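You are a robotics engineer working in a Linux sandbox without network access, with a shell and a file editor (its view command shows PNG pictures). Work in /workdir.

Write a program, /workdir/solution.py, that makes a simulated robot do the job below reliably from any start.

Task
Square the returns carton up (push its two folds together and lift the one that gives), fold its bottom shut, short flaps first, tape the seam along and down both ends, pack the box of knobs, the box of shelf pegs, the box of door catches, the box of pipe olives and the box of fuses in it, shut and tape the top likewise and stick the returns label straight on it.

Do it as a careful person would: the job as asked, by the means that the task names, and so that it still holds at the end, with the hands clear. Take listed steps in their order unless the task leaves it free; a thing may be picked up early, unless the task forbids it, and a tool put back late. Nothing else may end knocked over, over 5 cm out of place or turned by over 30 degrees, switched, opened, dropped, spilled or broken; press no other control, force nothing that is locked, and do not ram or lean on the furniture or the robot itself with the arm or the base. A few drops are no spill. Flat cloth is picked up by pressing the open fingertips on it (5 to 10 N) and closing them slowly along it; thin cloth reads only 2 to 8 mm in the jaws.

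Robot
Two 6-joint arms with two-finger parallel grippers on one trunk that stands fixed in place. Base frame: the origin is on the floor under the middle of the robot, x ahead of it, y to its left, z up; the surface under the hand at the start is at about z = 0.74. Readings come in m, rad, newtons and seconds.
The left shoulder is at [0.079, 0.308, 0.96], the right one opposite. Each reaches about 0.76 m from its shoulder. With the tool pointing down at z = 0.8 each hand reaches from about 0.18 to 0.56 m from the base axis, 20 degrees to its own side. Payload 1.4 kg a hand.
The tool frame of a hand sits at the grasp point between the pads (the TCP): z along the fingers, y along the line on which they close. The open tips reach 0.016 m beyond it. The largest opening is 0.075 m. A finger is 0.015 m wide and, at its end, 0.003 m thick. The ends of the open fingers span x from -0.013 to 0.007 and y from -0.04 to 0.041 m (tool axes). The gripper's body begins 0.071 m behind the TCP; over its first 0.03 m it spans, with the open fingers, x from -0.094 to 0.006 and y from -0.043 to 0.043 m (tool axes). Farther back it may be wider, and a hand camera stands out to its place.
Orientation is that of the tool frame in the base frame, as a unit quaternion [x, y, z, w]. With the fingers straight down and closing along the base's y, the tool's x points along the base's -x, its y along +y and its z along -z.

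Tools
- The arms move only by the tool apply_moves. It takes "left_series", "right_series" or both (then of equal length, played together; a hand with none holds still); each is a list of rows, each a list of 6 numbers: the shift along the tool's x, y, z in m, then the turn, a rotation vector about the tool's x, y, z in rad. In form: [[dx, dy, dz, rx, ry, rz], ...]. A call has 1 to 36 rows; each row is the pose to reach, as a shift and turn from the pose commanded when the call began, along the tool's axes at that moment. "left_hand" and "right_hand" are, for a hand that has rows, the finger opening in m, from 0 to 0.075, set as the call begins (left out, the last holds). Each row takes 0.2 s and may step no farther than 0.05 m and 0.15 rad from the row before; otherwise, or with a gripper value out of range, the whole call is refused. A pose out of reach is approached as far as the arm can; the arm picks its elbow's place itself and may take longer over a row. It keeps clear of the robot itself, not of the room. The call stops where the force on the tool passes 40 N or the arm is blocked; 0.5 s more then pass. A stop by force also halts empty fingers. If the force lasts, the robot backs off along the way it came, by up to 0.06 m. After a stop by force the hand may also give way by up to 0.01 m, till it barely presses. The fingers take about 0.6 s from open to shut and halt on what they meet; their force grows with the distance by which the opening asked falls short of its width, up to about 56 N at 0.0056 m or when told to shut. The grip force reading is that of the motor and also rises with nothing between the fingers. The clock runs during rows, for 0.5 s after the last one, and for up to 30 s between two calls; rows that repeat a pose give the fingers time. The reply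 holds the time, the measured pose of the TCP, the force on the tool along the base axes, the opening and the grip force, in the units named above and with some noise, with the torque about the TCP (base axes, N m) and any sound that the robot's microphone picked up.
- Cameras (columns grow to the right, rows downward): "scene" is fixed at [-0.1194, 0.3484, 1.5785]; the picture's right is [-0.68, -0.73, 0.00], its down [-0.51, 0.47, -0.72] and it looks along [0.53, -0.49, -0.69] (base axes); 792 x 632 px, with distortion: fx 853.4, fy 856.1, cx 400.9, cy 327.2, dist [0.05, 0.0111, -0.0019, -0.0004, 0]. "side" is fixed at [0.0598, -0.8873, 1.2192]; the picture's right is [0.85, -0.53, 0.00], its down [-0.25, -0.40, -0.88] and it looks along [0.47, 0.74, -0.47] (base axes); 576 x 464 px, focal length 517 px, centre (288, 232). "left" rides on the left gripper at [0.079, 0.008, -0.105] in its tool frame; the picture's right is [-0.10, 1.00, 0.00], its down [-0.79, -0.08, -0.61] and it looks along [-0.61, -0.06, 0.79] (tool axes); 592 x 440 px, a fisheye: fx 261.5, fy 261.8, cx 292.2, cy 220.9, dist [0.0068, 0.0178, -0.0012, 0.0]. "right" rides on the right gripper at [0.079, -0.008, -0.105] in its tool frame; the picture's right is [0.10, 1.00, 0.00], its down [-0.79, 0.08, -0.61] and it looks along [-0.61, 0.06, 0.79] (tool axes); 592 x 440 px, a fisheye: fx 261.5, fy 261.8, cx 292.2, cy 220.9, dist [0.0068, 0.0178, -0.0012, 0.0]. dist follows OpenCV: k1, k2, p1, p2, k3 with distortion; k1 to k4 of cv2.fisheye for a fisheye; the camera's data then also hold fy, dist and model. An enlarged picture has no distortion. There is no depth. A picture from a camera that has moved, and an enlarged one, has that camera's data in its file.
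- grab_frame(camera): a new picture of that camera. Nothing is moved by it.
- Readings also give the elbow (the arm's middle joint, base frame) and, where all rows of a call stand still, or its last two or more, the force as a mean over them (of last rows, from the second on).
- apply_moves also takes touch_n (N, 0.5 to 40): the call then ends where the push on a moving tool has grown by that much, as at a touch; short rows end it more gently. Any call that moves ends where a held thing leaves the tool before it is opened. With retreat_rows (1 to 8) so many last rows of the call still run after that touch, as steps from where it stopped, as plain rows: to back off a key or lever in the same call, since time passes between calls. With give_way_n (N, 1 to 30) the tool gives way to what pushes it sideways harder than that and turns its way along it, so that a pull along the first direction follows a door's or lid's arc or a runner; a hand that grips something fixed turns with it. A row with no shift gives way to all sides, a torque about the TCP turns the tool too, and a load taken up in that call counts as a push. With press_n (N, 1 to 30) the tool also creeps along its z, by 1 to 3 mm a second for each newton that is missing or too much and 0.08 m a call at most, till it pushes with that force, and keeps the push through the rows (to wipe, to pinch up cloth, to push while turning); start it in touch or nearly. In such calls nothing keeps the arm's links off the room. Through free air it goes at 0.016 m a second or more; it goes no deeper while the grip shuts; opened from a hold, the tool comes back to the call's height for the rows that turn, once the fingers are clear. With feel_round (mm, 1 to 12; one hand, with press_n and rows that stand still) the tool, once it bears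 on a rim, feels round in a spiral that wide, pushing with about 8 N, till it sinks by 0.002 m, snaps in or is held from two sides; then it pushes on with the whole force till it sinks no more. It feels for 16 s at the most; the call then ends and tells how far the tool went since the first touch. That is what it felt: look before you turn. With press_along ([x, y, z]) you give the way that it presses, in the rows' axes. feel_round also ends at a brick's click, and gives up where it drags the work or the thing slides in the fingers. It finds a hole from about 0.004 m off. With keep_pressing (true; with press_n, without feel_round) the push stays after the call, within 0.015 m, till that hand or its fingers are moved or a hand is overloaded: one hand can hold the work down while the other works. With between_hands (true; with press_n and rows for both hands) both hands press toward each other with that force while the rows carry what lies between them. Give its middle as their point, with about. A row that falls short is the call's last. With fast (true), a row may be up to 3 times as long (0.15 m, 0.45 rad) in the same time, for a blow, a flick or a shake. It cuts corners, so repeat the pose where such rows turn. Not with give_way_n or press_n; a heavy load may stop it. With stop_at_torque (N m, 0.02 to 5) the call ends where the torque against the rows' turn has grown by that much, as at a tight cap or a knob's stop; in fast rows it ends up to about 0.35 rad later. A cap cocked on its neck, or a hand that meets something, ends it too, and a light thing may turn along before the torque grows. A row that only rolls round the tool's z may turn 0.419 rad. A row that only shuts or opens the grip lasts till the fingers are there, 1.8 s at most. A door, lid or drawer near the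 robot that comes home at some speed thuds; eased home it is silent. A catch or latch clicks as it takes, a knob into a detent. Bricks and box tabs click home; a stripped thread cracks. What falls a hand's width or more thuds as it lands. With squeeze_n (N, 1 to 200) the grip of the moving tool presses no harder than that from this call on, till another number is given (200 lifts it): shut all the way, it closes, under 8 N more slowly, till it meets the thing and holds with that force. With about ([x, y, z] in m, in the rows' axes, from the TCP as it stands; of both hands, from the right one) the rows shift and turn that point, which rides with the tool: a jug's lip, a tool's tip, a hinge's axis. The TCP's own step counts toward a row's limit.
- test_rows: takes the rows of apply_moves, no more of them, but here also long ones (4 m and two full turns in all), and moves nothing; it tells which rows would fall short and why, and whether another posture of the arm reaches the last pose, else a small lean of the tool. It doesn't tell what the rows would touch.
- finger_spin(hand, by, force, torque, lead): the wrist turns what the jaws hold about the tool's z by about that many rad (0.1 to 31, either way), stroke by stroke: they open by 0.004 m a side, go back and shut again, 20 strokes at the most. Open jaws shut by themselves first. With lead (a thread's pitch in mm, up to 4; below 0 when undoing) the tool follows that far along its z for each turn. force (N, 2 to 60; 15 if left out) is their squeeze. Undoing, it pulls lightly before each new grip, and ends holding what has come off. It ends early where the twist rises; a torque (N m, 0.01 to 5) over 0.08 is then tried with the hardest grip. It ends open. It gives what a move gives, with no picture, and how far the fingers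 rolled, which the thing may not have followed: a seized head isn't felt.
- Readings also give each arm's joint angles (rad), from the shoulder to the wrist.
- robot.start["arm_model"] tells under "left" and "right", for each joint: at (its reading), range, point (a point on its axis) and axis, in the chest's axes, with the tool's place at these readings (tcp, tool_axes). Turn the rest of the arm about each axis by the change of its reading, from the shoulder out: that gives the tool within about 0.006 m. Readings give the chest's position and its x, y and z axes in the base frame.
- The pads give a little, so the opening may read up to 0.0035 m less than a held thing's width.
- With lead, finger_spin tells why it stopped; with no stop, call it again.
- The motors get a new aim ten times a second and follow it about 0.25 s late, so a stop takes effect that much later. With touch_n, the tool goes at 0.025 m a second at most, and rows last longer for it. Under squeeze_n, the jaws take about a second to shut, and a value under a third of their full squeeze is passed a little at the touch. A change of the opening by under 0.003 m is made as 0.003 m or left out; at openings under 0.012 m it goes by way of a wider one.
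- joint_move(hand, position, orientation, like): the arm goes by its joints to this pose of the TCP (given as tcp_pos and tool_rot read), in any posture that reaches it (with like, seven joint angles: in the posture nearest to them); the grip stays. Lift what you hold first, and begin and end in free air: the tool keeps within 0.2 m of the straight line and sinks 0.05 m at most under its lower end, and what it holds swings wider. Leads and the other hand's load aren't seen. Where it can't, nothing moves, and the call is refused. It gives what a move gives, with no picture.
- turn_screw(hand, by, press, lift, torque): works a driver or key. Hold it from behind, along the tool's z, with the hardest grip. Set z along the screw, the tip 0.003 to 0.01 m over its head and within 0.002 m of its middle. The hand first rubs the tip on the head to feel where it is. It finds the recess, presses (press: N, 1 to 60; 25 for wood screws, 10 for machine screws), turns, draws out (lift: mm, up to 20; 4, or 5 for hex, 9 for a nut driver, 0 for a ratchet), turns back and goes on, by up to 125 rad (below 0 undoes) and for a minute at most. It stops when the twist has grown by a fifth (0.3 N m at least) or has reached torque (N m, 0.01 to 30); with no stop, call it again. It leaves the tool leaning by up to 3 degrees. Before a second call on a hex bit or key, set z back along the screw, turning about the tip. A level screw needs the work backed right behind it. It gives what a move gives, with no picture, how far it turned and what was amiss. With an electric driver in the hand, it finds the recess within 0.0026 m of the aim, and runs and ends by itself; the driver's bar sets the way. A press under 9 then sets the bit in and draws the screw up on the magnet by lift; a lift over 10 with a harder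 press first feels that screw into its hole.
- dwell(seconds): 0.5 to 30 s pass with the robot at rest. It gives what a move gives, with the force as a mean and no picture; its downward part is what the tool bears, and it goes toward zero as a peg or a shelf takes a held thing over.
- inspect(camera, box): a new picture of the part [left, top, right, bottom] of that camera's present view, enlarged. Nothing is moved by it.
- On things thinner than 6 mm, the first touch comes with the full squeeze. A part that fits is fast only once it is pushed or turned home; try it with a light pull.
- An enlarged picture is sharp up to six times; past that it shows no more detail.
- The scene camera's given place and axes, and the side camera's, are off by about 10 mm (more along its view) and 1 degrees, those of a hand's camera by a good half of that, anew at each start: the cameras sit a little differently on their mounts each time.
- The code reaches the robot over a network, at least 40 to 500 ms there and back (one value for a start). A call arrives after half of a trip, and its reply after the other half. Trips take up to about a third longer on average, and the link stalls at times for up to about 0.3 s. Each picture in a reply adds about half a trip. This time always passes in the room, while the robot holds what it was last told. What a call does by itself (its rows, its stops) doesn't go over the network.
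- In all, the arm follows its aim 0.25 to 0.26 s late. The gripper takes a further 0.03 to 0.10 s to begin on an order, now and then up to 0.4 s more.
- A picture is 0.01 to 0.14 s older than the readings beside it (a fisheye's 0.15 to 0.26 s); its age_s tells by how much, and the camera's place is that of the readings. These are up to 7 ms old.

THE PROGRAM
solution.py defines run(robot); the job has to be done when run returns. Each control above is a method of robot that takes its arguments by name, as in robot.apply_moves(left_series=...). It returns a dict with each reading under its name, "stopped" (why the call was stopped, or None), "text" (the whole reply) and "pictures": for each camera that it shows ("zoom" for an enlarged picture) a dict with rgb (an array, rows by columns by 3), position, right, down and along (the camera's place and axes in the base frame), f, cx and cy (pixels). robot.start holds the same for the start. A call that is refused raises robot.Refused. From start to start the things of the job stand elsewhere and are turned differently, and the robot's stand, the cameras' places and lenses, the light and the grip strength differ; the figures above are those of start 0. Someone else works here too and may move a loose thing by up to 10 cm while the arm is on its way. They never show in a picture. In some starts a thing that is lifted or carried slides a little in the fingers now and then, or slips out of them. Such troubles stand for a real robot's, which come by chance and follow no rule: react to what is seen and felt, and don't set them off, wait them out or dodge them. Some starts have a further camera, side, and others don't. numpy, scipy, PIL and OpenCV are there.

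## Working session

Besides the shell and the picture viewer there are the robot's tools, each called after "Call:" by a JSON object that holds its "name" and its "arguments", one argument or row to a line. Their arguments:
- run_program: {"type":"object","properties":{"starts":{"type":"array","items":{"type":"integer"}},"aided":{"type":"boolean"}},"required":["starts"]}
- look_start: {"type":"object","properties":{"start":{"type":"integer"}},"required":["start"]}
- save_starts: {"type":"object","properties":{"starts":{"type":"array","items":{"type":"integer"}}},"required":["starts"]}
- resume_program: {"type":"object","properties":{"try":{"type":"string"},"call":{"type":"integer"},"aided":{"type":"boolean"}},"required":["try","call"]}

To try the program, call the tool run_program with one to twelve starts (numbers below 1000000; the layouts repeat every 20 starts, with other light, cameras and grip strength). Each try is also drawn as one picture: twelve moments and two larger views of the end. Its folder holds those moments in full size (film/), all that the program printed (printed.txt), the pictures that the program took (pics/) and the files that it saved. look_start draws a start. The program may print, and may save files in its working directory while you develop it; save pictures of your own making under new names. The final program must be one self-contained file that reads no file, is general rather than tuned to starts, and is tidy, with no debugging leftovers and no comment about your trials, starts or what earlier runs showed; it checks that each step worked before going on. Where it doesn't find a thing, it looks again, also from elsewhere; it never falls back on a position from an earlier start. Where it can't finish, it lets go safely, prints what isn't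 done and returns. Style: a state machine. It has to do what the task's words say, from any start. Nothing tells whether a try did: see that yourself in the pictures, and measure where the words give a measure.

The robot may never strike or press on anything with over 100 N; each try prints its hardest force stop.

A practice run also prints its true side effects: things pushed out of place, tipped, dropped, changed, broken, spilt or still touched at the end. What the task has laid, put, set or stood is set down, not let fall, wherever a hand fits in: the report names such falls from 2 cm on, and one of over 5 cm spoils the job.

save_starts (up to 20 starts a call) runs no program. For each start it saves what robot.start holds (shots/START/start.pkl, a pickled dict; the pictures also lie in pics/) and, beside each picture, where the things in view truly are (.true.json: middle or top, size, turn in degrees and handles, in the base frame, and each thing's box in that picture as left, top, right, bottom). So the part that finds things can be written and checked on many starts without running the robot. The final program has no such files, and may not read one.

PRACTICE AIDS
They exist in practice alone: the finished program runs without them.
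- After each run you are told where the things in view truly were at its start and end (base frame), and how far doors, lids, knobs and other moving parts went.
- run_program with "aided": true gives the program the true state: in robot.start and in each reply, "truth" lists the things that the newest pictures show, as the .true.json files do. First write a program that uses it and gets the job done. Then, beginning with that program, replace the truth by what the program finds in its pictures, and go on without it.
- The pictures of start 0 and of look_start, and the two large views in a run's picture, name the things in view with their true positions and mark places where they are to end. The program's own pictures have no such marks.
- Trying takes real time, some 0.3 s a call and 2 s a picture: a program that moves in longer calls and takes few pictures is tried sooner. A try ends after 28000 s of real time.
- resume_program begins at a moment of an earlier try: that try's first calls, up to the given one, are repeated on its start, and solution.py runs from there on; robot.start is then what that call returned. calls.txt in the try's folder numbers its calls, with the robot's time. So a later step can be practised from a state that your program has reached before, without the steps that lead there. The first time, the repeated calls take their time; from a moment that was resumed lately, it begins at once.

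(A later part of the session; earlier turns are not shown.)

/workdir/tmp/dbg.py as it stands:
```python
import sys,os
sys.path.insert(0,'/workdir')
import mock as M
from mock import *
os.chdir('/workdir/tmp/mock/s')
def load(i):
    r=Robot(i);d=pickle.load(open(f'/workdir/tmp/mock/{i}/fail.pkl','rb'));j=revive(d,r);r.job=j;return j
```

```bash
cd /workdir; cat src/k_tape.py
```

```text
# ----------------------------------------------------------------------------
# Taping. The right hand draws the gun over the carton from its +x end to its -x end, the handle leading,
# while the left hand holds the flaps and the carton down.
# ----------------------------------------------------------------------------
AT_END, LANDING, ON_TOP, DOWN_THE_END = END + ROLLER, END - 0.015, LID + ROLLER, LID - 0.052
HOLDING, STEADYING, BRACED = vec(2, 0, -15), vec(0, -2.5, -13), vec(-2, -1.5, -14)


def handle_grip(place, lean, side, cant=0.0):
    """The tool in the gun's frame, leaning toward the roller and canted round the handle.
    Its camera is on the roller's side, or (-1) on the other."""
    R = rot(X, cant) @ axes(vec(np.sin(lean), 0, -np.cos(lean)), x=times(side, X))
    return pose(vec(place, HANDLE[1], 0.008 * np.abs(cant) - 0.002), R)


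HANDLE_OPENING = 0.054
WORKING_GRIP = handle_grip(-0.19, rad(22), 1)


def gun_at(carton, x, z, tilt):
    """The gun with its roller at a place in the plane of the seam, its handle raised by some angle (degrees)."""
    ahead = vec(np.cos(rad(tilt)), 0, -np.sin(rad(tilt)))
    side = vec(np.sin(rad(tilt)), 0, np.cos(rad(tilt)))
    return carton.T @ pose(vec(x, 0, z), columns(ahead, side, np.cross(ahead, side)))


def gun_way(first, last):
    """Places, tilts and pushes of the gun: up the first end, along the top, over the edge, down the other end,
    the cut, and away."""
    x = vec(AT_END, AT_END, 0.075, 0, ROLLER - END, -END, -AT_END - 0.012, -AT_END, -AT_END, -AT_END - 0.03)
    z = vec(DOWN_THE_END, LID, *[ON_TOP] * 3, ON_TOP + 0.008, ON_TOP, *[DOWN_THE_END] * 3)
    tilt = vec(first, first, first - 20, (first + last) / 2 - 10, last + 10, last, last, last, 60, 55)
    return x, z, tilt, vec((-6, -6, 0, 0, 0, 0, 0, 6, 5, 0), 0, (0, 0, -7, -7, -7, 0, 0, 0, 0, 0))


class Taping(Folding):
    def rate_handle(self, poses):
        """How well the right hand can come down on the lying gun in each of some poses."""
        return self.rate("right", chained(over(poses, 0.07), poses), HANDLE_OPENING, ("table", GUN), gripped=self.room["table"])

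    def free_for_gun(self, ways):
        """For each row of places, whether the gun can go through them; it may be touching something now."""
        gun = self.things[GUN]
        room = self.room_at(gun, np.concatenate([gun.T[None], ways.reshape(-1, 4, 4)]), [GUN])
        return room[1:].reshape(ways.shape[:2]).min(1) > min(room[0] - 0.004, 0.004)

    def tow_gun(self, goal):
        """Draws the gun by a fingertip behind the boss of its hub, so that its handle comes nearer to a goal."""
        gun, arm = self.things[GUN], self.arms["right"]
        hub, way = at(gun.T, HUB + 0.026 * Z), at(goal, HANDLE) - at(gun.T, HANDLE)
        aside, far, turn, lean = (v[:, 0] for v in choices(rad(np.arange(-90, 91, 30)), (0.04, 0.07, 0.1), rad([-20, 0, 20]),
                                                           rad(np.arange(0, 66, 5))))
        ahead = heading(yaw_of(way) + aside)
        start, pull = tip_at(hub - 0.022 * ahead, aimed(yaw_of(hub - SHOULDER["right"]) + turn, lean)), times(far, ahead)
        poses = np.stack([raised(start, 0.035), start, shifted(start, pull)], 1)
        room = self.rate("right", poses, but=[GUN])
        free = self.free_for_gun(shifted(gun.T, times(vec(0.5, 1), pull[:, None])))
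        score = 1 - norm(way - pull) + 2 * np.minimum(room, 0.012) - 0.01 * lean + 5 * self.whim(len(room))
        k = best(np.where(free & (room > 0.002), score, -1), "reach the gun")
        note("  tow", pull[k].round(3), deg(lean[k]), room[k].round(3))  # DEV
        self.approach("right", poses[k], 0)
        if not self.confirm(GUN, "right"):
            raise Moved("the tape gun isn't where it was thought to be")
        _, start, end = shifted(poses[k], at(self.things[GUN].T, HUB) - at(gun.T, HUB))
        self.move({"right": raised(start, 0.015)})
        self.settle("right")
        self.move({"right": raised(start, -0.004)}, speed=0.04)
        self.move({"right": Path(chained(start, start, end), times(vec(0, 3, 3), ahead[k]) - 4 * Z)}, speed=0.05, hold=1)
        self.move({"right": raised(arm.now, vec(0, 0.05))})
        self.enter(GUN, self.things[GUN].placed(shifted(self.things[GUN].T, pull[k])))
        self.confirm(GUN, "right")

    def shift_gun(self, places, worth):
        """Takes the gun to the best of some places, or part of the way there: close over the table, or,
        if only a canted hand reaches it, along the table in a grip too light to roll it. Where no grip
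        will do, it is towed."""
        def way(place, share):
            return between(gun.T @ pose(HANDLE), place @ pose(HANDLE), share) @ pose(-HANDLE)

        gun, arm, shares, stages = self.things[GUN], self.arms["right"], vec(1, 0.65, 0.35), vec(0.25, 0.5, 0.75)
        keep = np.argsort(-worth)[:150]
        goal = places[keep[0]] if len(keep) else self.taken_from.get(GUN, gun.T)
        places, worth = way(places[keep, None], shares).reshape(-1, 4, 4), (worth[keep, None] - 0.1 * (1 - shares)).ravel()
        free = self.free_for_gun(way(places[:, None], np.append(stages, 1)))
        places, worth = places[free], worth[free]
        place, lean, side, cant = choices((-0.195, -0.235, -0.275), rad([-34, -22, -10, 0, 10, 22, 34, 46]), (1, -1),
                                          rad([0, -12, -28, -42, -54, 12, 28, 42]))
        grips = handle_grip(place, lean, side, cant)
        balls = arm.balls(arm.linkage.inverse(gun.T @ grips[:, 0])[0], HANDLE_OPENING)
        picks = np.minimum(self.rate_handle(gun.T @ grips), 0.011 + gaps_of(balls, gun.bounds()[1:], gripped=gun.bounds()))
        ease = 1.5 * np.minimum(picks, 0.016) + (0.2 * place - 0.04 * np.abs(cant) - 0.015 * np.abs(lean))[:, 0]
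        ease += self.whim(len(picks)) - 0.03 * self.misses(GUN, grips[:, 0])
        plans = []
        for i in [i for i in np.argsort(-ease) if picks[i] > 0.003 and len(places)]:
            room = np.minimum(self.rate_handle(places[:, None] @ grips[i]),
                              self.rate("right", way(places[:, None], stages) @ grips[i], 0.02, ("table", GUN)))
            score = np.where(room > 0.003, ease[i] + np.minimum(room, 0.014) + worth + 1, -1)
            if score.max() > 0:
                plans.append((score.max(), i, np.argmax(score)))
            if len(plans) == 10:
                break
        if not plans:
            return self.tow_gun(goal)
        _, i, k = max(plans)
        note("  gun to", origin(places[k]).round(3), deg(yaw_of(axis(places[k], 0))).round(), worth[k].round(3), picks[i].round(3), place[i], deg(lean[i]), side[i], deg(cant[i]))  # DEV
        dragged = abs(cant[i, 0]) > rad(20)
        self.grasp("right", GUN, grips[i, 0], HANDLE_OPENING, squeeze=18 if dragged else None)
        gun = self.things[GUN]
        poses = way(places[k], np.linspace(0, 1, 9)) @ grips[i, 0]
        if dragged:
            arm.weight = 0.0
            self.move({"right": Path(poses, 2 * unit(origin(poses[-1]) - origin(poses[0])), NOWHERE)}, speed=0.06, turn=0.35, hold=1)
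        else:
            self.move({"right": raised(poses, 0.012)}, speed=0.08, turn=0.5, hold=1)
        self.leave("right", places[k], HANDLE_OPENING)

    def gun_places(self, reach, turns):
        """Free places for the gun round the one where it was found, and how far they are from that."""
        line = np.linspace(-reach, reach, 15 if reach > 0.03 else 5)
        dx, dy, turn = choices(line, line, turns)
        middle = self.taken_from.get(GUN, self.things[GUN].T) @ pose(GUN_MIDDLE)
        places = (shifted(middle, vec(dx, dy, 0)) @ pose(R=rot(Z, turn)) @ pose(-GUN_MIDDLE))[:, 0]
        zone = [block(site, LENGTH + 0.3, WIDTH + 0.15, 0.3) for site in (self.bottom_site, self.top_site) if reach > 0.03]
        free = self.room_at(self.things[GUN], places, [GUN], zone) > 0.015
        return places[free], (np.hypot(dx, dy) + 0.08 * np.abs(turn))[free, 0]

    def resting_places(self):
        """Places where the gun can be taken and laid down in the working grip."""
        places, far = self.gun_places(0.22, rad(np.arange(0, 101, 10)))
        room = self.rate_handle(places[:, None] @ WORKING_GRIP)
        return places[room > 0.008], (np.minimum(room, 0.018) - 0.1 * far)[room > 0.008]

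    def berth(self):
        """The room that the gun needs on its way to the best of those places."""
        gun, (places, worth) = self.things[GUN], self.resting_places()
        way = between(gun.T, places[np.argmax(worth)], vec(0.5, 1)) if len(places) else []
        return [(T, half + 0.02) for place in way for T, half in gun.placed(place).bounds()]

    def take_gun(self):
        for _ in range(6):
            if self.rate_handle(self.things[GUN].T @ WORKING_GRIP[None, None])[0] < 0.004:
                self.shift_gun(*self.resting_places())
        self.pick("right", GUN, WORKING_GRIP, HANDLE_OPENING)

    def lay_gun(self):
        places, worth = self.resting_places()
        self.put("right", places[best(worth + 1, "lay the gun down")], HANDLE_OPENING)

    def stow_gun(self):
        """Puts the gun back as it was found."""
        for _ in range(6):
            distance, angle = gap(self.things[GUN].T @ pose(GUN_MIDDLE), self.taken_from[GUN] @ pose(GUN_MIDDLE))
            if distance < 0.026 and angle < rad(14):
                return
            places, far = self.gun_places(0.014, rad([-8, -4, 0, 4, 8]))
            self.shift_gun(places, -0.6 * far)
        raise Trouble("the gun isn't back in its place")

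    def plan_taping(self, carton):
        """The gun's tilts at the two ends, and the left hand's holds: across the seam, beside it, and behind the gun.
        The last has to be near the middle, or the gun would spin the carton round it."""
        shut, right, left = carton.folded(range(4), SHUT), self.arms["right"], self.arms["left"]
        gun, in_hand = Gun(), inv(WORKING_GRIP)
        held = np.column_stack([at(in_hand, gun.balls()[:, :3]), gun.balls()[:, 3]])
        first, last = choices((95, 100, 105, 110), (20, 25, 30, 35))
        x, z, tilt, push = gun_way(first[:, 0], last[:, 0])
        poses = gun_at(carton, x, z, tilt) @ WORKING_GRIP
        wrench = (Path(poses, np.tile(along(carton.T, push), (len(poses), 1)), origin(in_hand)).wrench
                  + Path(poses, (gun.weight - right.weight) * Z, at(in_hand, gun.middle)).wrench).reshape(len(poses), -1, 6)
        room = self.rate("right", poses, 0.02, ["carton", GUN], touched=shut.blocks(), held=held, wrench=wrench)
        k = int(np.argmax(np.minimum(room, 0.015) - 0.0002 * (np.abs(first - 105) + np.abs(last - 30))[:, 0]))
        postures = right.bearing(poses[k], wrench[k])
        (middles, radii), (commanded, _) = (right.linkage.balls(Q, 0.02, held) for Q in postures)

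        def hold(poses, width, force, stages, cost, **exempt):
            """The robot keeps the arms apart as they are commanded, which is well ahead of where they press."""
            other = middles[stages].reshape(-1, 3), np.tile(radii, len(middles[stages]))
            wrench = np.append(along(carton.T, force), NOWHERE)
            room = np.minimum(self.rate("left", chained(raised(poses, 0.073), poses), width, ["carton", GUN], other=other, **exempt),
                              self.rate("left", poses, width, list(self.room), wrench=wrench))
            told = left.bearing(poses[:, 0], wrench)[1]
            strain = left.strain(poses[:, 0], told)
            room, fine = np.minimum(room, 0.1 - 0.095 * strain), room > -0.01
            told_other = commanded[stages, :FINGERS.stop].reshape(-1, 3), np.tile(radii[:FINGERS.stop], len(middles[stages]))
            for Q in (told[fine], left.linkage.inverse(raised(poses[fine, 0], 0.035))[0]):
                P, sizes = left.balls(Q)
                room[fine] = np.minimum(room[fine], off_balls(P[:, :BODY.start], sizes[:BODY.start], *told_other) - 0.023)
            i = int(np.argmax(2 * np.minimum(room, 0.016) - 0.014 * strain - cost[:, 0] + self.whim(len(cost))))
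            return room[i], inv(carton.T) @ poses[i, 0]

        x, lean, tip, turn, face = choices((-0.01, -0.03, -0.05, -0.07), rad(np.arange(0, 46, 5)), rad([-8, 0, 8]), rad([-15, 0, 15]), (0, math.pi))
        across = hold(carton.T @ tip_at(vec(x, 0, LID), rot(X, tip) @ aimed(turn, lean, face)), OPEN, 1.2 * HOLDING, slice(3),
                      0.05 * np.abs(x + 0.03) + 0.02 * np.abs(tip) + 0.015 * np.abs(turn), gripped=shut.blocks())
        x, yaw, lean, roll = choices((-0.1, -0.08, -0.06, -0.04, -0.02), rad(np.arange(-130, -19, 10)),
                                     rad(np.arange(30, 73, 7)), rad(np.arange(-180, 180, 30)))
        beside = hold(tip_at(at(carton.T, vec(x, 0.064, LID)), aimed(yaw, lean, roll)), 0, STEADYING, slice(2, 7),
                      0.1 * np.abs(x + 0.04), touched=shut.blocks())
        x, y, yaw, lean, roll = choices((-0.07, -0.05, -0.03), (0.012, 0.03, 0.048), rad(np.arange(-140, -59, 10)),
                                        rad(np.arange(35, 71, 7)), rad(np.arange(-180, 180, 30)))
        behind = hold(tip_at(at(carton.T, vec(x, y, LID)), aimed(yaw, lean, roll)), 0, BRACED, slice(6, None),
                      0.15 * np.abs(x + 0.03) + 0.4 * y, touched=shut.blocks())
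        rooms, holds = zip(across, beside, behind)
        note("  taping", first[k], last[k], room[k].round(3), *(f"| {r:.3f} {at(T, TIP)[:2].round(3)} {axis(T, 2).round(2)}" for r, T in zip(rooms, holds)))  # DEV
        return min(room[k], *rooms), (first[k, 0], last[k, 0]), holds

    def set_for_taping(self):
        """Where the arms have little room for taping the carton, draws it to a place at the site where they have more."""
        self.watch()
        for _ in range(2):
            room = self.plan_taping(self.carton)[0]
            if room > (0.008, 0.004)[self.tries[self.state] % 2] and gap(self.carton.T, self.set_at(self.site).T)[0] < 0.05:
                return
            goals = [self.set_at(nudged(self.site, vec(x, -0.004, 0, 0, 0, rad(turn))))
                     for x, turn in ((0.004, 1), (0.014, 4), (-0.01, -1), (0.025, 6))]
            rooms = np.array([self.plan_taping(goal)[0] for goal in goals]) - 0.001 * np.arange(len(goals))
            if rooms.max() < min(room + 0.003, 0.01):
                return
            self.draw_to(goals[np.argmax(rooms)])

    def hold_flaps(self, hold):
        """Presses both long flaps down with the open left hand, then narrows it to the seam."""
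        self.travel({"left": raised(self.carton.T @ hold, 0.072)}, {"left": OPEN}, margin=0.015)
        self.confirm_carton(["left"])
        T, push = self.carton.T @ hold, along(self.carton.T, HOLDING)
        self.move({"left": raised(T, 0.066)})
        self.settle("left")
        self.move({"left": Path(raised(T, vec(0.045, 0.02, 0)), times(vec(0.13, 0.67, 1.2), push))}, speed=0.06)
        if self.off_course("left")[2] > 0.018:
            raise Trouble("the flaps haven't gone down")
        self.eyes.expect(self.carton.folded(range(4), SHUT), carton_doubt(0.006, 0.04, 0.03, dict.fromkeys(LONG, 0.05)))
        self.watch(["left"])
        aside = abs(at(inv(self.carton.T) @ self.arms["left"].now, TIP)[1])
        note("  hold aside", round(aside, 4))  # DEV
        if aside > 0.016:
            raise Trouble("the left hand has slid off the seam")
        self.move({"left": Path(T, push)}, grip={"left": 0.028 + 1.6 * aside}, hold=3)
        self.eyes.expect(self.carton.folded(range(4), SHUT), carton_doubt(0.004, 0.03, 0.02))

    def gauge_gun(self):
        """Looks at the gun in the hand, for where its roller is."""
        name, grip, width = self.holding["right"]
        tool = self.arms["right"].now
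        gun = HeldGun(tool, grip)
        views = self.views(corners(gun.bounds()), ["right"])
        for view in views:
            view.screen = view.screen[:-len(self.arms["right"].held)]
        fit = self.eyes.refine(gun, views, vec(0.003, 0.001, 0.003, 0.01, 0.05, 0.01), self.screens(), 0, starts=(30, 4, 1))
        self.show("gauge", views, fit)  # DEV
        note("  roller in hand off by", (1000 * at(inv(gun.T), origin(fit.thing.T))).round(1))  # DEV
        if fit.share < 0.25:
            raise Slipped("the gun has slipped in the hand")
        if fit.share > 0.4:
            self.holding["right"] = name, inv(fit.thing.T) @ tool, width

    def roller(self):
        """Where the gun's roller is, in the carton's frame."""
        p = origin(inv(self.carton.T) @ self.arms["right"].now @ inv(self.holding["right"][1]))
        note("    roller", (1000 * p).round(), self.heard.count("rip"), "snap" in self.heard)  # DEV
        return p

    def draw(self, x, z, tilt, push=NOWHERE, speed=0.04, lead=NOWHERE, brace=None, hold=0):
        """Takes the roller through some places with some push, and has the left hand change its own to brace."""
        grip = self.holding["right"][1]
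        poses = shifted(gun_at(self.carton, np.atleast_1d(x), z, np.asarray(tilt, float)) @ grip, along(self.carton.T, lead))
        paths = {"right": Path(poses, along(self.carton.T, push), origin(inv(grip)))}
        if brace is not None:
            paths["left"] = Path(self.arms["left"].goal, along(self.carton.T, brace))
        self.move(paths, speed, 0.45, hold=hold)
        self.check_hold("right")

    def roll_end(self, end, start, stop, tilt, brace):
        """Rolls up or down an end of the carton; again, if the roller slips over the edge or too little tape
        is heard to come off. Gives the roller's distance along the carton."""
        for attempt, force in enumerate((6, 6.5, 7)):
            self.heard = []
            self.draw(end * (AT_END + 0.012), start, tilt, speed=0.06)
            self.settle("right")
            self.draw(end * (AT_END - 0.006), start, tilt)
            x, lead = self.roller()[0], NOWHERE
            for share in (0.5, 1):
                self.draw(x, start, tilt, -end * share * force * X, 0.08, lead, brace)
                there = self.roller()
                lead = -min(2 * max(there[2] - start, 0), 0.025) * Z
                if abs(there[0] - x) > 0.02:
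                    start -= 0.005 * (start > stop)
                    break
            else:
                self.draw(x, stop, tilt, -end * force * X, lead=lead * (start < stop), hold=1)
                there = self.roller()
                if abs(there[0] - x) < 0.02 and (self.heard.count("rip") >= 2 or attempt):
                    return x
            clear = there[2] + 0.012 * (there[2] > LID)
            self.draw(vec(there[0], end * (AT_END + 0.012)), clear, tilt, speed=0.08)
            self.eyes.loosen(carton_doubt(0.005, 0.05))
            self.watch(["left"])
        raise Trouble("the roller doesn't stay on the carton's end")

    def roll_top(self, start, places, z, tilts, lead=NOWHERE):
        """Presses the roller on the seam, rolls it from place to place, steering by where it has got to,
        and eases off."""
        self.draw(start, z, np.interp(start, *tilts), vec(-1.5, 0, -8), 0.08, lead * Y, hold=1)
        for x in places:
            self.draw(x, z, np.interp(x, *tilts), -7.5 * Z, 0.05, lead)
            there = self.roller()
            lead = np.clip(lead + (vec(x, 0, 0) - there) * (0.8, 0.6, 0), -0.02, 0.02)
            if abs(there[0] - x) > 0.045 or abs(there[1]) > 0.03 or there[2] < z - 0.025:
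                raise Trouble("the roller has left the seam")
        self.draw(there[0], z, np.interp(x, *tilts), -1.5 * Z, 0.08)
        return lead

    def start_strip(self, first, on_top):
        """Tapes up the first end and over the edge. Gives the roller's height on the top, and its lead there."""
        self.gauge_gun()
        self.watch()
        x = self.roll_end(1, DOWN_THE_END, LID - 0.012, first, HOLDING + 0.5 * X)
        self.draw(x, self.roller()[2], first, speed=0.08, brace=HOLDING - X)
        self.heard = []
        self.draw(vec(x + 0.004, x, LANDING), vec(LID, LID + 0.026, LID + 0.022), first - vec(0, 5, 10), speed=0.06)
        self.settle("right")
        self.draw(LANDING, ON_TOP - 0.006, first - 10)
        z = min(self.roller()[2], ON_TOP - 0.002)
        lead = self.roll_top(LANDING, (0.085, 0.062), z, on_top)
        if "rip" not in self.heard:
            raise Trouble("no tape comes off on the seam")
        return z, lead

    def tape(self):
        """One strip: up the first end, along the seam, down the other end, and the cut."""
        self.set_for_taping()
        self.take_gun()
        score, (first, last), (across, beside, behind) = self.plan_taping(self.carton)
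        best(np.array([score + 0.006]), "tape the carton where it stands")
        xs, zs, tilts, _ = gun_way(first, last)
        self.approach("right", gun_at(self.carton, xs[:3] + vec(0.035, 0, 0), zs[:3], tilts[:3]) @ WORKING_GRIP, margin=0.018)
        self.check_hold("right")
        unheld, on_top = self.carton, (xs[4:0:-1], tilts[4:0:-1])
        try:
            self.hold_flaps(across)
            z, lead = self.start_strip(first, on_top)
        except Trouble:
            self.eyes.expect(unheld.placed(self.carton.T), carton_doubt(0.004, 0.03))
            raise
        self.shift_hold(beside)
        self.roll_top(self.roller()[0] + 0.005, (0.025, -0.015, -0.055, -0.085, -0.1, xs[4]), z, on_top, lead)
        self.draw(xs[5:7], z + vec(0.008, 0), last, speed=0.06)
        self.shift_hold(behind)
        x = self.roll_end(-1, z - 0.023, DOWN_THE_END, last, BRACED)
        self.cut(x)
        self.taped = self.state
        self.draw(x - vec(0, 0.03), DOWN_THE_END, 55, speed=0.08, brace=STEADYING)
        self.lift_left()
        self.travel({"left": PARKED["left"]})
        self.draw(x - 0.035, LID + 0.04, 55, speed=0.12)
        self.lay_gun()

    def lift_left(self):
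        """Lifts the left hand off the carton and draws it back a little, away from the other arm."""
        T = self.arms["left"].now
        self.move({"left": chained(T, raised(T, 0.02), shifted(T, 0.055 * Z - (0.04, 0.04, 0) * axis(T, 2)))}, speed=0.12)

    def shift_hold(self, hold):
        """Takes the left hand off the carton and presses it down elsewhere with a fingertip."""
        self.lift_left()
        self.travel({"left": raised(self.carton.T @ hold, 0.035)}, {"left": 0}, margin=0.012)
        self.eyes.loosen(carton_doubt(0.004, 0.04, flaps=dict.fromkeys(LONG, 0.06)))
        self.watch(["left"])
        away, push = np.sign(at(hold, TIP)[0] - self.roller()[0]) * X, along(self.carton.T, STEADYING)
        outward = (0.066 - at(hold, TIP)[1]) * Y
        for aside in (NOWHERE, 0.012 * away, outward, outward - 0.014 * away, 0.025 * away):
            T = self.carton.T @ shifted(hold, aside)
            with contextlib.suppress(Crowded):
                return self.move({"left": Path(chained(raised(T, 0.02), T, T), times(vec(0, 0, 1), push))}, speed=0.08, tested=True)
        raise Trouble("the left hand finds no room on the carton")

    def cut(self, x):
        """Tilts the gun against the end till its blade is heard to part the tape."""
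        self.heard = []
        for tilt, force in ((45, 4), (56, 5), (66, 6), (75, 6)):
            there = self.roller()[0]
            if "snap" in self.heard:
                return
            if there > x + 0.03:
                raise Trouble("the roller has slipped off the carton's end")
            self.draw(there, DOWN_THE_END, tilt, force * X, speed=0.05)

    def taped_share(self, line, hand, normal):
        """How much of a line on the carton shows tape: it has another colour than the card beside it, or a glare."""
        P = at(self.carton.T, line[:, None, None] + times([(-0.01, -0.014, -0.037, -0.046), (0.01, 0.014, 0.037, 0.046)], Y) + 0.002 * normal)
        self.face(hand, P[::4, 0, 0], along(self.carton.T, normal), 0.7)
        view = self.eyes.take(hand)
        tones, seen = view.sample(P, self.carton.blocks())
        more = tones[:, :, :2].mean(2) - tones[:, :, 2:].mean(2)
        more[..., 0] = 0.5 * np.maximum(more[..., 0], 0)
        seen = seen.all(2)
        shown = (norm(more) * seen).sum(1) > 0.06 * seen.sum(1)
        note("  tape", "".join("?" if not s.any() else str(int(np.clip(30 * m[s].mean(), 0, 9))) for m, s in zip(norm(more), seen)))  # DEV
        im = view.rgb.copy(); [cv2.circle(im, tuple(p.round().astype(int).tolist()), 1, (0, 255, 0), -1) for p in view.project(P[::3]).reshape(-1, 2)]; cv2.imwrite(f"see/{self.calls():04d}_tape.jpg", im[:, :, ::-1])  # DEV
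        return shown[seen.any(1)].mean() if seen.any() else 0.0

    def check_tape(self):
        self.stand_back()
        self.eyes.loosen(carton_doubt(0.006, 0.05, flaps=dict.fromkeys(LONG, 0.04)))
        self.watch()
        if self.least(LONG) < 70:
            return False
        self.eyes.carton = self.carton.folded(range(4), SHUT)
        down = LID - np.arange(0.006, 0.034, 0.003)
        return (self.taped_share(vec(np.arange(0.006 - END, END - 0.005, 0.004), 0, LID), "right", Z) > 0.92
                and self.taped_share(vec(END, 0, down), "right", X) > 0.75
                and self.taped_share(vec(-END, 0, down), "left", -X) > 0.75)
```

```bash
cd /workdir; cat tmp/f7.py; ./py tmp/f7.py 141 161 201 172 211 104; for n in 161 201 211; do echo == $n; grep -v "^    \[" tmp/mock/$n/trace.txt | grep -B8 -m1 "TROUBLE" | cut -c1-180; grep "^site" tmp/mock/$n/trace.txt | tail -2; done
```

```text
import sys;sys.path.insert(0,'/workdir/tmp')
from dbg import *
def load2(i):
    r=Robot(i%20);d=pickle.load(open(f'/workdir/tmp/mock/{i}/fail.pkl','rb'));j=revive(d,r);r.job=j;return j
if __name__=='__main__':
    ims=[]
    for i in map(int,sys.argv[1:]):
        j=load2(i);a=cv2.imread(f'/workdir/tmp/mock/{i}/start.png');b=plot(j,[(x,(0,0,255)) for x in j.carton.blocks()]);cv2.putText(a,str(i),(60,20),0,.7,(0,0,255),2)
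        ims.append(np.vstack([a,b]))
        print(i,j.state.name,'front',round(j.table[0][0],3),{n:(origin(j.things[n].T)[:2].round(3).tolist(),[round(float(norm((origin(j.things[n].T)-S)[:2])),3) for S in SHOULDER.values()]) for n in BOXES if n in j.room and min(norm((origin(j.things[n].T)-S)[:2]) for S in SHOULDER.values())>0.55})
    cv2.imwrite('/workdir/tmp/a.png',cv2.resize(np.hstack(ims),None,fx=.77,fy=.77,interpolation=cv2.INTER_AREA))
141 CLEAR front 0.373 {'pipe olives': ([0.683, 0.2], [0.631, 0.799])}
161 BOTTOM_TAPE front 0.347 {'pipe olives': ([0.437, -0.8], [1.163, 0.626]), 'fuses': ([0.697, -0.36], [0.918, 0.64])}
201 BOTTOM_TAPE front 0.363 {'pipe olives': ([0.593, 0.12], [0.563, 0.679]), 'fuses': ([0.693, -0.32], [0.886, 0.634])}
172 PEEL front 0.322 {}
211 TOP_TAPE front 0.174 {}
104 STAND front 0.225 {}
== 161
  taping [105] [30] 0.018 | 0.015 [-0.07  0.  ] [ 0.57  0.   -0.82] | -0.007 [-0.1    0.064] [ 0.68 -0.66 -0.31] | -0.010 [-0.05   0.012] [ 0.55 -0.37 -0.74]
  taping [105] [30] 0.02 | 0.016 [-0.07  0.  ] [ 0.57 -0.11 -0.81] | -0.004 [-0.1    0.064] [ 0.67 -0.67 -0.31] | -0.010 [-0.03   0.012] [ 0.73 -0.51 -0.45]
  taping [105] [30] 0.024 | 0.014 [-0.07  0.  ] [ 0.57 -0.11 -0.81] | 0.006 [-0.1    0.064] [ 0.64 -0.71 -0.31] | -0.010 [-0.05   0.012] [ 0.65 -0.51 -0.56]
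  taping [105] [30] 0.016 | 0.016 [-0.07 -0.  ] [ 0.57 -0.   -0.82] | -0.006 [-0.1    0.064] [ 0.7  -0.65 -0.31] | -0.012 [-0.03   0.012] [ 0.79 -0.51 -0.34]
  taping [105] [30] 0.022 | 0.011 [-0.07  0.  ] [ 0.57  0.   -0.82] | 0.010 [-0.1    0.064] [ 0.58 -0.69 -0.42] | -0.010 [-0.07   0.012] [ 0.57 -0.68 -0.45]
  gun to [ 0.683 -0.525  0.769] 34.0 0.004 0.025 [-0.195] [46.] [-1] [-12.]
  taping [105] [30] 0.018 | 0.015 [-0.07  0.  ] [ 0.57  0.   -0.82] | -0.007 [-0.1    0.064] [ 0.68 -0.66 -0.31] | -0.010 [-0.05   0.012] [ 0.55 -0.37 -0.74]
  plan tape the carton where it stands: -0.0042 (0 of 1)
!!! TROUBLE BOTTOM_TAPE the arms can't tape the carton where it stands
site [ 0.455 -0.13   0.74 ] -56.0 0.049
site [ 0.46  -0.155  0.74 ] -52.0 0.0
== 201
  taping [105] [30] 0.024 | 0.013 [-0.07 -0.  ] [ 0.57 -0.   -0.82] | -0.010 [-0.08   0.064] [ 0.75 -0.51 -0.42] | -0.011 [-0.07  0.03] [ 0.81 -0.36 -0.45]
  taping [105] [30] 0.016 | 0.016 [-0.07 -0.  ] [ 0.57  0.   -0.82] | -0.011 [-0.1    0.064] [ 0.83 -0.46 -0.31] | -0.021 [-0.07   0.012] [ 0.73 -0.4  -0.56]
  taping [105] [30] 0.02 | 0.014 [-0.07  0.  ] [ 0.57 -0.   -0.82] | -0.010 [-0.1    0.064] [ 0.81 -0.5  -0.31] | -0.014 [-0.07   0.012] [ 0.8  -0.5  -0.34]
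  taping [105] [35] 0.016 | 0.017 [-0.07 -0.  ] [ 0.57 -0.   -0.82] | -0.022 [-0.1    0.064] [ 0.72 -0.55 -0.42] | -0.032 [-0.07   0.012] [ 0.6  -0.3  -0.74]
  taping [105] [30] 0.024 | 0.013 [-0.07 -0.  ] [ 0.57 -0.   -0.82] | -0.010 [-0.08   0.064] [ 0.75 -0.51 -0.42] | -0.011 [-0.07  0.03] [ 0.81 -0.36 -0.45]
  gun to [ 0.596 -0.676  0.769] 19.0 -0.0 0.024 [-0.195] [46.] [-1] [-28.]
  taping [105] [30] 0.024 | 0.013 [-0.07 -0.  ] [ 0.57 -0.   -0.82] | -0.010 [-0.08   0.064] [ 0.75 -0.51 -0.42] | -0.011 [-0.07  0.03] [ 0.81 -0.36 -0.45]
  plan tape the carton where it stands: -0.0050 (0 of 1)
!!! TROUBLE BOTTOM_TAPE the arms can't tape the carton where it stands
site [ 0.465 -0.115  0.74 ] -62.0 0.068
site [ 0.48  -0.145  0.74 ] -46.0 0.02
== 211
=== TOP_TAPE t=747 calls 340 pics 206 cpu 16
  taping [105] [35] 0.011 | 0.029 [-0.07 -0.  ] [ 0.42 -0.   -0.91] | -0.010 [-0.06   0.064] [ 0.55 -0.24 -0.8 ] | -0.011 [-0.07   0.012] [ 0.54 -0.52 -0.66]
  taping [105] [35] 0.012 | 0.026 [-0.07  0.  ] [ 0.42  0.   -0.91] | -0.010 [-0.04   0.064] [ 0.69 -0.49 -0.53] | -0.011 [-0.05   0.012] [ 0.66 -0.66 -0.34]
  taping [100] [35] 0.016 | 0.023 [-0.07 -0.  ] [ 0.42 -0.   -0.91] | -0.011 [-0.04   0.064] [ 0.75 -0.4  -0.53] | -0.011 [-0.03   0.012] [ 0.67 -0.35 -0.66]
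  taping [105] [35] 0.007 | 0.017 [-0.05 -0.  ] [ 0.42  0.   -0.91] | -0.010 [-0.04   0.064] [ 0.8  -0.52 -0.31] | -0.011 [-0.05  0.03] [ 0.79 -0.51 -0.34]
  taping [95] [30] 0.005 | 0.018 [-0.07 -0.  ] [ 0.5  -0.   -0.87] | -0.004 [-0.1    0.064] [ 0.78 -0.45 -0.42] | -0.010 [-0.03   0.012] [ 0.68 -0.57 -0.45]
  taping [105] [35] 0.011 | 0.029 [-0.07 -0.  ] [ 0.42 -0.   -0.91] | -0.010 [-0.06   0.064] [ 0.55 -0.24 -0.8 ] | -0.011 [-0.07   0.012] [ 0.54 -0.52 -0.66]
  plan tape the carton where it stands: -0.0048 (0 of 1)
!!! TROUBLE TOP_TAPE the arms can't tape the carton where it stands
site [ 0.395 -0.15   0.74 ] -50.0 0.154
site [ 0.43  -0.155  0.74 ] -66.0 0.061
```

View /workdir/tmp/a.png

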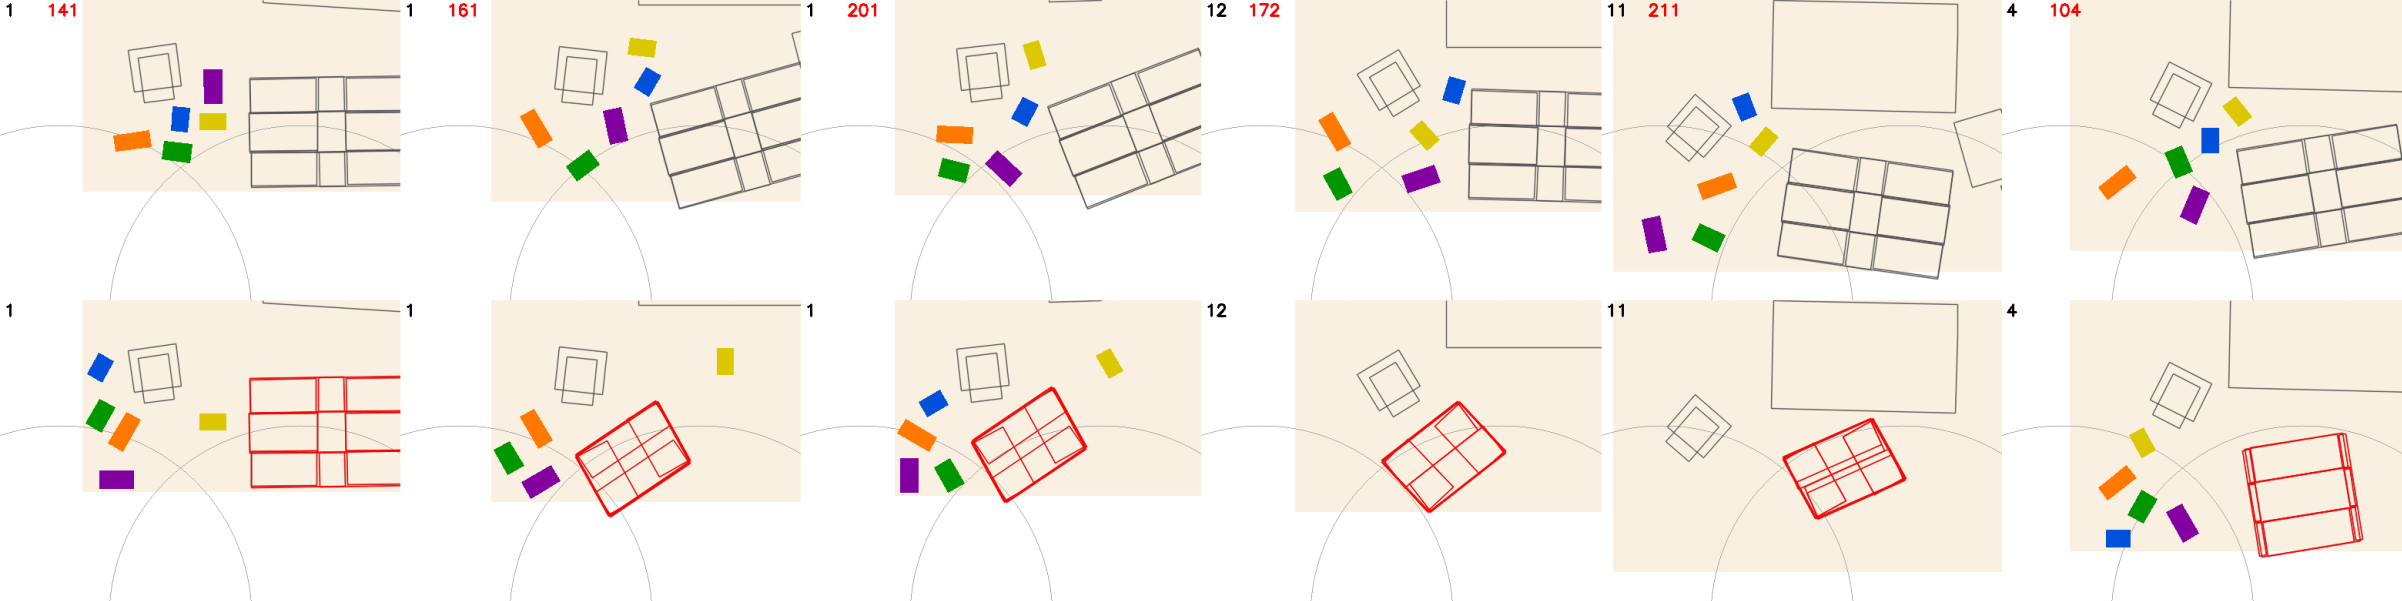

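```bash
cd /workdir; sed -n 330,620p src/j_carton.py
```

```text
        if not 0.0009 < self.arms[hand].width < 0.008:
            raise Trouble(f"the {hand} hand has missed the flap")

    def plan_pinch(self, side, cartons):
        """The hand and the grip that can follow a flap through some states of the carton."""
        grips, cost = flap_pinches(side, np.arange(-90, 91, 10))
        plans = []
        for hand in HANDS:
            room = 1
            for carton in cartons:
                poses = carton.flap(side, carton.flaps[1, side]) @ grips
                solid, flap = apart(carton, side)
                poses, width = (chained(backed(poses, 0.045), poses), 0.04) if carton is cartons[0] else (poses, 0)
                room = np.minimum(room, self.rate(hand, poses, width, ["carton"], solid + self.load(), gripped=flap))
            score = np.minimum(room, 0.015) - cost
            plans.append((score.max() + 0.006, hand, grips[np.argmax(score), 0]))
        plan = max(plans, key=lambda plan: plan[0])
        note("  pinch", side, plan[1], round(plan[0], 4), origin(plan[2]).round(3), axis(plan[2], 2).round(2))  # DEV
        return plan

    def take_flap(self, hand, side, grip, later, sweep=()):
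        """Pinches a flap, with the other arm clear of the poses that are to follow."""
        def pinching():
            return self.carton.flap(side, self.carton.flaps[1, side]) @ grip

        self.approach(hand, chained(backed(pinching(), 0.045), later), 0.05, sweep=sweep)
        self.confirm_carton()
        self.move({hand: chained(backed(pinching(), 0.03), pinching())}, speed=0.08)
        self.pinch(hand)

    def set_at(self, site):
        """The carton as it would stand at a place on the table."""
        return self.carton.placed(raised(site, origin(self.carton.T)[2] - TABLE))

    def draw_to(self, goal):
        """Draws the carton to where it is to stand: by a long flap or, if it is shut, between two fingertips."""
        def on_way(share):
            return self.carton.placed(between(self.carton.T, goal.T, share))

        if self.least(LONG) > 70:
            return self.slide(goal)
        plans = [(*self.plan_pinch(side, [self.carton, on_way(0.5), goal]), side) for side in LONG]
        _, hand, grip, side = plans[best(np.array([plan[0] for plan in plans]), "draw the carton into place")]
        self.take_flap(hand, side, grip, goal.flap(side, self.carton.flaps[1, side]) @ grip, goal.blocks())
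        way = np.array([on_way(share).flap(side, self.carton.flaps[1, side]) @ grip for share in np.linspace(0, 1, 6)])
        self.move({hand: way}, speed=0.06, turn=0.4, hold=1)
        self.move({hand: backed(way[-1], 0.045)}, speed=0.06, grip={hand: 0.05})
        self.eyes.expect(on_way(1), carton_doubt(0.01, 0.06, 0.04, {side: 0.1}))
        self.watch()

    def overhang(self, carton):
        return self.table[0][0] - corners(carton.blocks()[::3])[:, 0].min()

    def draw_off(self, name):
        """Draws the carton away from a box, if that lets a hand get at the box."""
        goals = [self.carton.placed(T) for T in shifted(self.carton.T, 0.045 * heading(rad(np.arange(0, 360, 30))))]
        score = [min(off_blocks(spread(goal.blocks()[::3]), self.blocks((*FIXTURES, "carton"))).min(), 0.04 - self.overhang(goal),
                     max(self.reach_of(hand, name, self.things[name].T[None], ANY_LEAN, but=["carton"], solid=goal.blocks())[0]
                         for hand in HANDS)) for goal in goals]
        if max(score) > 0.004:
            self.draw_to(goals[int(np.argmax(score))])

    def centre(self):
        """Draws the carton to the site, unless it is there."""
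        for _ in range(3):
            goal = self.set_at(self.site)
            distance, angle = gap(self.carton.T, goal.T)
            if (max(distance, 0.15 * angle) < (0.016 if self.tries[self.state] else 0.028)
                    and self.overhang(self.carton) < max(0.035, self.overhang(goal) + 0.01)):
                return
            self.draw_to(goal)

    def bend(self, side, angles):
        """Pinches a flap and turns it to the first of some angles (degrees) that a hand can reach, so that its crease gives."""
        start = self.carton.flaps[1, side]
        for angle in rad(angles):
            score, hand, grip = self.plan_pinch(side, [self.carton.folded([side], a) for a in np.linspace(start, angle, 3)])
            if score > 0.004:
                break
        best(np.array([score]), "bend a flap")
        rest, (down, twist) = max(0.43 * angle, 0), [(4, 0.3), (5, 0.45)][side % 2]
        self.take_flap(hand, side, grip, self.carton.flap(side, np.linspace(start, angle, 3)) @ grip)
        hinge = np.sign(angle) * axis(self.carton.hinge(side), 0)
        poses = self.carton.flap(side, np.linspace(self.carton.flaps[1, side], angle, 12)[1:]) @ grip
        self.move({hand: Path(poses, -down * Z, NOWHERE, -twist * hinge)}, speed=0.05, turn=0.45, hold=3)
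        loose = self.carton.flap(side, rest) @ grip
        self.move({hand: loose}, speed=0.06, grip={hand: 0.05})
        self.move({hand: backed(loose, 0.045)})
        self.eyes.expect(self.carton.folded([side], rest), carton_doubt(0.008, 0.06, 0.05, {side: 0.15}))
        self.watch()

    def plan_push(self, sides, angles):
        """For each hand, the tool axes with which its fingertip can push its flap through some angles."""
        carton, found = self.carton, {}
        R = aimed(*choices(rad(np.arange(-180, 180, 20)), rad(np.arange(10, 61, 10)), rad(np.arange(-180, 180, 30))))
        for hand, side in sides.items():
            poses = tip_at(flap_tips(carton, side, angles), R)
            room = self.rate(hand, backed(poses[:, :1], 0.05))
            for i, angle in enumerate(angles):
                bent = carton.folded(sides.values(), rad(angle + 8)).blocks()
                room = np.minimum(room, self.rate(hand, poses[:, i:i + 1], but=["carton"], touched=bent + self.load()))
            score = np.minimum(room, 0.015) + 0.004 * np.minimum(R[:, 0, :, 2] @ axis(carton.wall(side), 1), 0.5) + self.whim(len(R))
            keep = np.argsort(-score)[:200:2]
            arm = self.arms[hand]
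            found[hand] = R[keep, 0], score[keep], arm.balls(arm.linkage.inverse(poses[keep])[0], 0)
        (left, left_score, (P, radii)), (right, right_score, (others, _)) = found["left"], found["right"]
        wide = radii + 0.018 * (np.arange(len(radii)) < BODY.start)
        room = np.array([np.minimum(off_balls(own, wide, others, radii), off_balls(own, radii, others, wide)).min(-1) for own in P])
        score = np.minimum(np.minimum.outer(left_score, right_score), room - 0.006) + 0.2 * np.add.outer(left_score, right_score)
        i, j = np.unravel_index(np.argmax(score), score.shape)
        return score[i, j], {"left": left[i], "right": right[j]}

    def push_pair(self, pair, most, rest):
        """Pushes two opposite flaps in together, to some angle (degrees), and lets them spring back."""
        start = deg(min(self.carton.flaps[1, side] for side in pair)) - 12
        sides = dict(zip(HANDS, sorted(pair, key=lambda side: -origin(self.carton.wall(side))[1])))
        score, R = self.plan_push(sides, np.linspace(start, min(most, 135), 4))
        best(np.array([score + 0.008]), "push two flaps in")

        def fingers(angles, forces=(0.0, 0.0)):
            return {hand: Path(tip_at(flap_tips(self.carton, side, row), R[hand]),
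                               times(force, axis(self.carton.flap(side, rad(row)), 1)))
                    for (hand, side), row, force in zip(sides.items(), angles * np.ones((2, 1)), forces)}

        def reached():
            _, y, z = np.transpose([at(inv(self.carton.hinge(side)) @ self.arms[hand].now, TIP) for hand, side in sides.items()])
            note("    tips", (deg(np.arctan2(y, z)) + 3.5).round(), np.hypot(y, z).round(3))  # DEV
            return deg(np.arctan2(y, z)) + 3.5

        self.travel({hand: backed(path.poses[0], 0.045) for hand, path in fingers(vec(start)).items()}, dict.fromkeys(HANDS, 0))
        self.confirm_carton()
        self.move(fingers(vec(start)))
        aim, angle, forces = start, np.full(2, start), np.full(2, 4.0)
        with contextlib.suppress(Blocked):
            for _ in range(12):
                before, angle = angle, reached()
                stalled = (aim == most) & (angle < before + 2) & ((angle > most - 10) | (forces > 7))
                if np.all((angle > most - 4) | stalled):
                    break
                forces = np.clip(forces + 10 * rad(aim - angle - 4), 2, 10)
                angles = np.linspace(min(max(angle.min(), aim - 10), most), min(most, angle.min() + 30), 7)[1:]
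                self.move(fingers(angles, forces), speed=0.09)
                aim = angles[-1]
            self.move(fingers(np.minimum(aim, angle + 8)[:, None], forces), hold=6)
        back = np.linspace(reached(), rest - 25, 12).T
        self.move(fingers(back, np.interp(back, (rest, most), (0, 2))))
        self.eyes.expect(self.carton.folded(pair, rad(rest)), carton_doubt(0.008, 0.06, 0.05, dict.fromkeys(pair, 0.1)))
        self.retreat(HANDS)
        self.stand_back()
        self.watch()

    def least(self, pair):
        return deg(min(self.carton.flaps[1, side] for side in pair))

    def straighten(self):
        """Bends back the flaps that lean over the opening."""
        for angle in (-20, -40):
            for side in range(4):
                if self.least([side]) > 14:
                    self.bend(side, [angle, angle / 2])

    def fold_short(self):
        """Folds the short flaps so far past shut that they stay level."""
        self.centre()
        for side in SHORT:
            if self.least([side]) < 12:
                self.bend(side, [45])
        for most in (149, 160):
            if self.least(SHORT) < 84:
                self.push_pair(SHORT, most, 0.59 * most)
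        if self.least(SHORT) < 80:
            raise Trouble("the short flaps don't stay down")

    def fold_long(self):
        """Folds the long flaps so far that one hand can hold both down."""
        self.centre()
        for side in LONG:
            if self.least([side]) < 12:
                self.bend(side, [58, 45])
        if self.least(LONG) < 44:
            self.push_pair(LONG, 92, 52)
        if self.least(LONG) < 40:
            raise Trouble("the long flaps don't stay folded")

    def plan_clasp(self, lines, half=END):
        """How well two fingertips can press on opposite walls of the carton along some lines, and a function that
        gives each hand's poses and push for that. A tip is to touch with one corner only: an edge creeps as the wall turns.
        A hand that slants along the wall keeps its camera up."""
        R = aimed(*choices(rad(np.arange(-180, 180, 15)), rad(np.arange(20, 81, 10)), rad(np.arange(-180, 180, 30))))
        chosen, scores = {}, []
        for hand, arm in self.arms.items():
            room, strain = self.rate(hand, wall_finger(hand, R, half, lines[[0, -1]], off=0.03)[0], but=["carton"]), 0.7
            for line in lines[:, None]:
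                poses, push = wall_finger(hand, R, half, line, CLASP)
                wrench, walls = np.hstack([push, 0 * push]), [block(line[0], 2 * half - BOARD, 0.3, 0.3)]
                room = np.minimum(room, self.rate(hand, poses, but=["carton"], touched=walls, wrench=wrench))
                strain = np.maximum(strain, arm.strain(poses, arm.bearing(poses, wrench)[1])[:, 0])
            x, y, z = np.abs(axis(lines[0], 0) @ R[:, 0]).T
            score = np.minimum(room, 0.012) + 0.01 * z + 0.03 * np.minimum(np.minimum(x, y), 0.3) - 0.02 * strain
            score += self.whim(len(R)) - 0.012 * (z < 0.7) * (R[:, 0, 2, 0] < 0)
            k = int(np.argmax(np.where(room > 0, score, -1)))
            chosen[hand] = R[k, 0]
            scores.append(room[k])
            note("  clasp", hand, room[k].round(3), strain[k].round(2), R[k, 0, :, 2].round(2), x[k].round(2), y[k].round(2))  # DEV
        return min(scores), lambda hand, *how: wall_finger(hand, chosen[hand], half, *how)

    def clasp(self, fingers, line):
        """Presses a fingertip on either side of the carton, where a line in its frame comes out.
        If one of them slides off its spot under the load, it is set on again with a lead."""
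        self.travel({hand: fingers(hand, self.carton.T @ line, 0, 0.03)[0] for hand in HANDS}, dict.fromkeys(HANDS, 0))
        self.confirm_carton()
        line = self.carton.T @ line
        self.carry(fingers, line, 0, 0.01, speed=0.1)
        self.settle(*HANDS)
        for last in (False, False, True):
            self.carry(fingers, line, 0)
            self.carry(fingers, line)
            misses = [along(line, (0, 1, 1) * along(inv(line), at(arm.now, TIP) - at(arm.goal, TIP))) for arm in self.arms.values()]
            note("  clasp misses", (1000 * np.array(misses)).round(1).tolist())  # DEV
            if last or np.max(np.abs(misses) * (0.6, 0.6, 1)) < 0.004:
                return
            self.carry(fingers, line, 0, 0.008, speed=0.08)
            for arm, miss in zip(self.arms.values(), misses):
                arm.trim = arm.trim - arm.linkage.step(arm.meant, np.append(np.clip(miss, -0.008, 0.008), NOWHERE))
            self.carry(fingers, line, 0, 0.006)

    def carry(self, fingers, lines, force=CLASP, off=0.0, speed=0.05, hold=0):
        self.move({hand: Path(*fingers(hand, lines.reshape(-1, 4, 4), force, off)) for hand in HANDS}, speed, hold=hold)
        left, right = self.arms.values()
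        if force and math.dist(at(left.now, TIP), at(right.now, TIP)) < math.dist(at(left.goal, TIP), at(right.goal, TIP)) - 0.022:
            raise Trouble("the carton is not between the fingertips")

    def unclasp(self, fingers, line, carton):
        self.eyes.expect(carton, carton_doubt(0.012, 0.06, 0.01, dict.fromkeys(range(4), 0.07)))
        self.carry(fingers, line, 0, 0.03, speed=0.06)
        self.stand_back()
        self.watch()

    def slide(self, goal):
        """Slides the shut carton over the table, held by its ends or by its long walls."""
        way = between(self.carton.T, goal.T, np.linspace(0, 1, 7))
        plans = [(*self.plan_clasp(way[::3] @ line, half), line)
                 for line, half in ((pose(), END), (pose(R=rot(Z, -SHUT)), WIDTH / 2 + BOARD))]
        _, fingers, line = plans[best(np.array([plan[0] for plan in plans]), "slide the carton into place")]
        self.clasp(fingers, line)
        self.carry(fingers, way @ line, hold=2)
        self.unclasp(fingers, goal.T @ line, goal)

    def turn_over(self):
        """Lifts the carton between two fingertips that lie toward its open end, so that it swings round,
        carries it to the site and rolls it down onto its taped bottom. While it stands on its flaps,
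        the fingertips lie a little to one side, so that it tips."""
        def lifting():
            start = self.carton.T @ pivot
            height = origin(start)[2]
            return level(start, height) @ pose(vec(0, way * vec(0, 0.015, 0.035, 0.05), vec(0, 0.37, 0.66, 1) * (TABLE + radius + 0.026 - height)))

        way = -1 if axis(self.carton.T, 2) @ axis(self.top_site, 1) > 0.5 else 1
        aside, up = 0.024 * (axis(self.carton.T, 2)[2] < -0.5), 0.04
        pivot, edge = pose((0, way * aside, up)), WIDTH / 2 + BOARD / 2
        radius, last = math.hypot(edge + aside, LID + up), math.atan2(edge + aside, LID + up)
        arc, radii = last * vec(-0.2, 0, 0.25, 0.5, 0.75, 1), radius + vec(0.024, 0.01, -0.003, -0.006, -0.006, -0.005)
        for farther in (0.015, 0, 0.03):
            down = self.top_site @ pose(vec(0, way * (radii * np.sin(arc) - edge) + farther * (way > 0), radii * np.cos(arc)))
            down = chained(down, self.top_site @ pose((0, way * aside, LID + up - 0.004)))
            score, fingers = self.plan_clasp(chained(lifting()[[0, -1]], down[[0, 3, -2, -1]]))
            if score > 0.003:
                break
        best(np.array([score]), "turn the carton over")
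        self.clasp(fingers, pivot)
        self.carry(fingers, lifting()[1:], speed=0.04, hold=4)
        self.hanging()  # DEV
        self.carry(fingers, between(lifting()[-1], down[0], vec(0.5, 1)), speed=0.06)
        self.hanging()  # DEV
        self.carry(fingers, down[1:], speed=0.045)
        self.unclasp(fingers, down[-1], self.carton.placed(self.top_site).grounded())

    def hanging(self):  # DEV
        os.makedirs("see", exist_ok=True); cv2.imwrite(f"see/{self.calls():04d}_hang.jpg", self.robot.grab_frame(camera="scene")["pictures"]["scene"]["rgb"][:, :, ::-1])  # DEV
```

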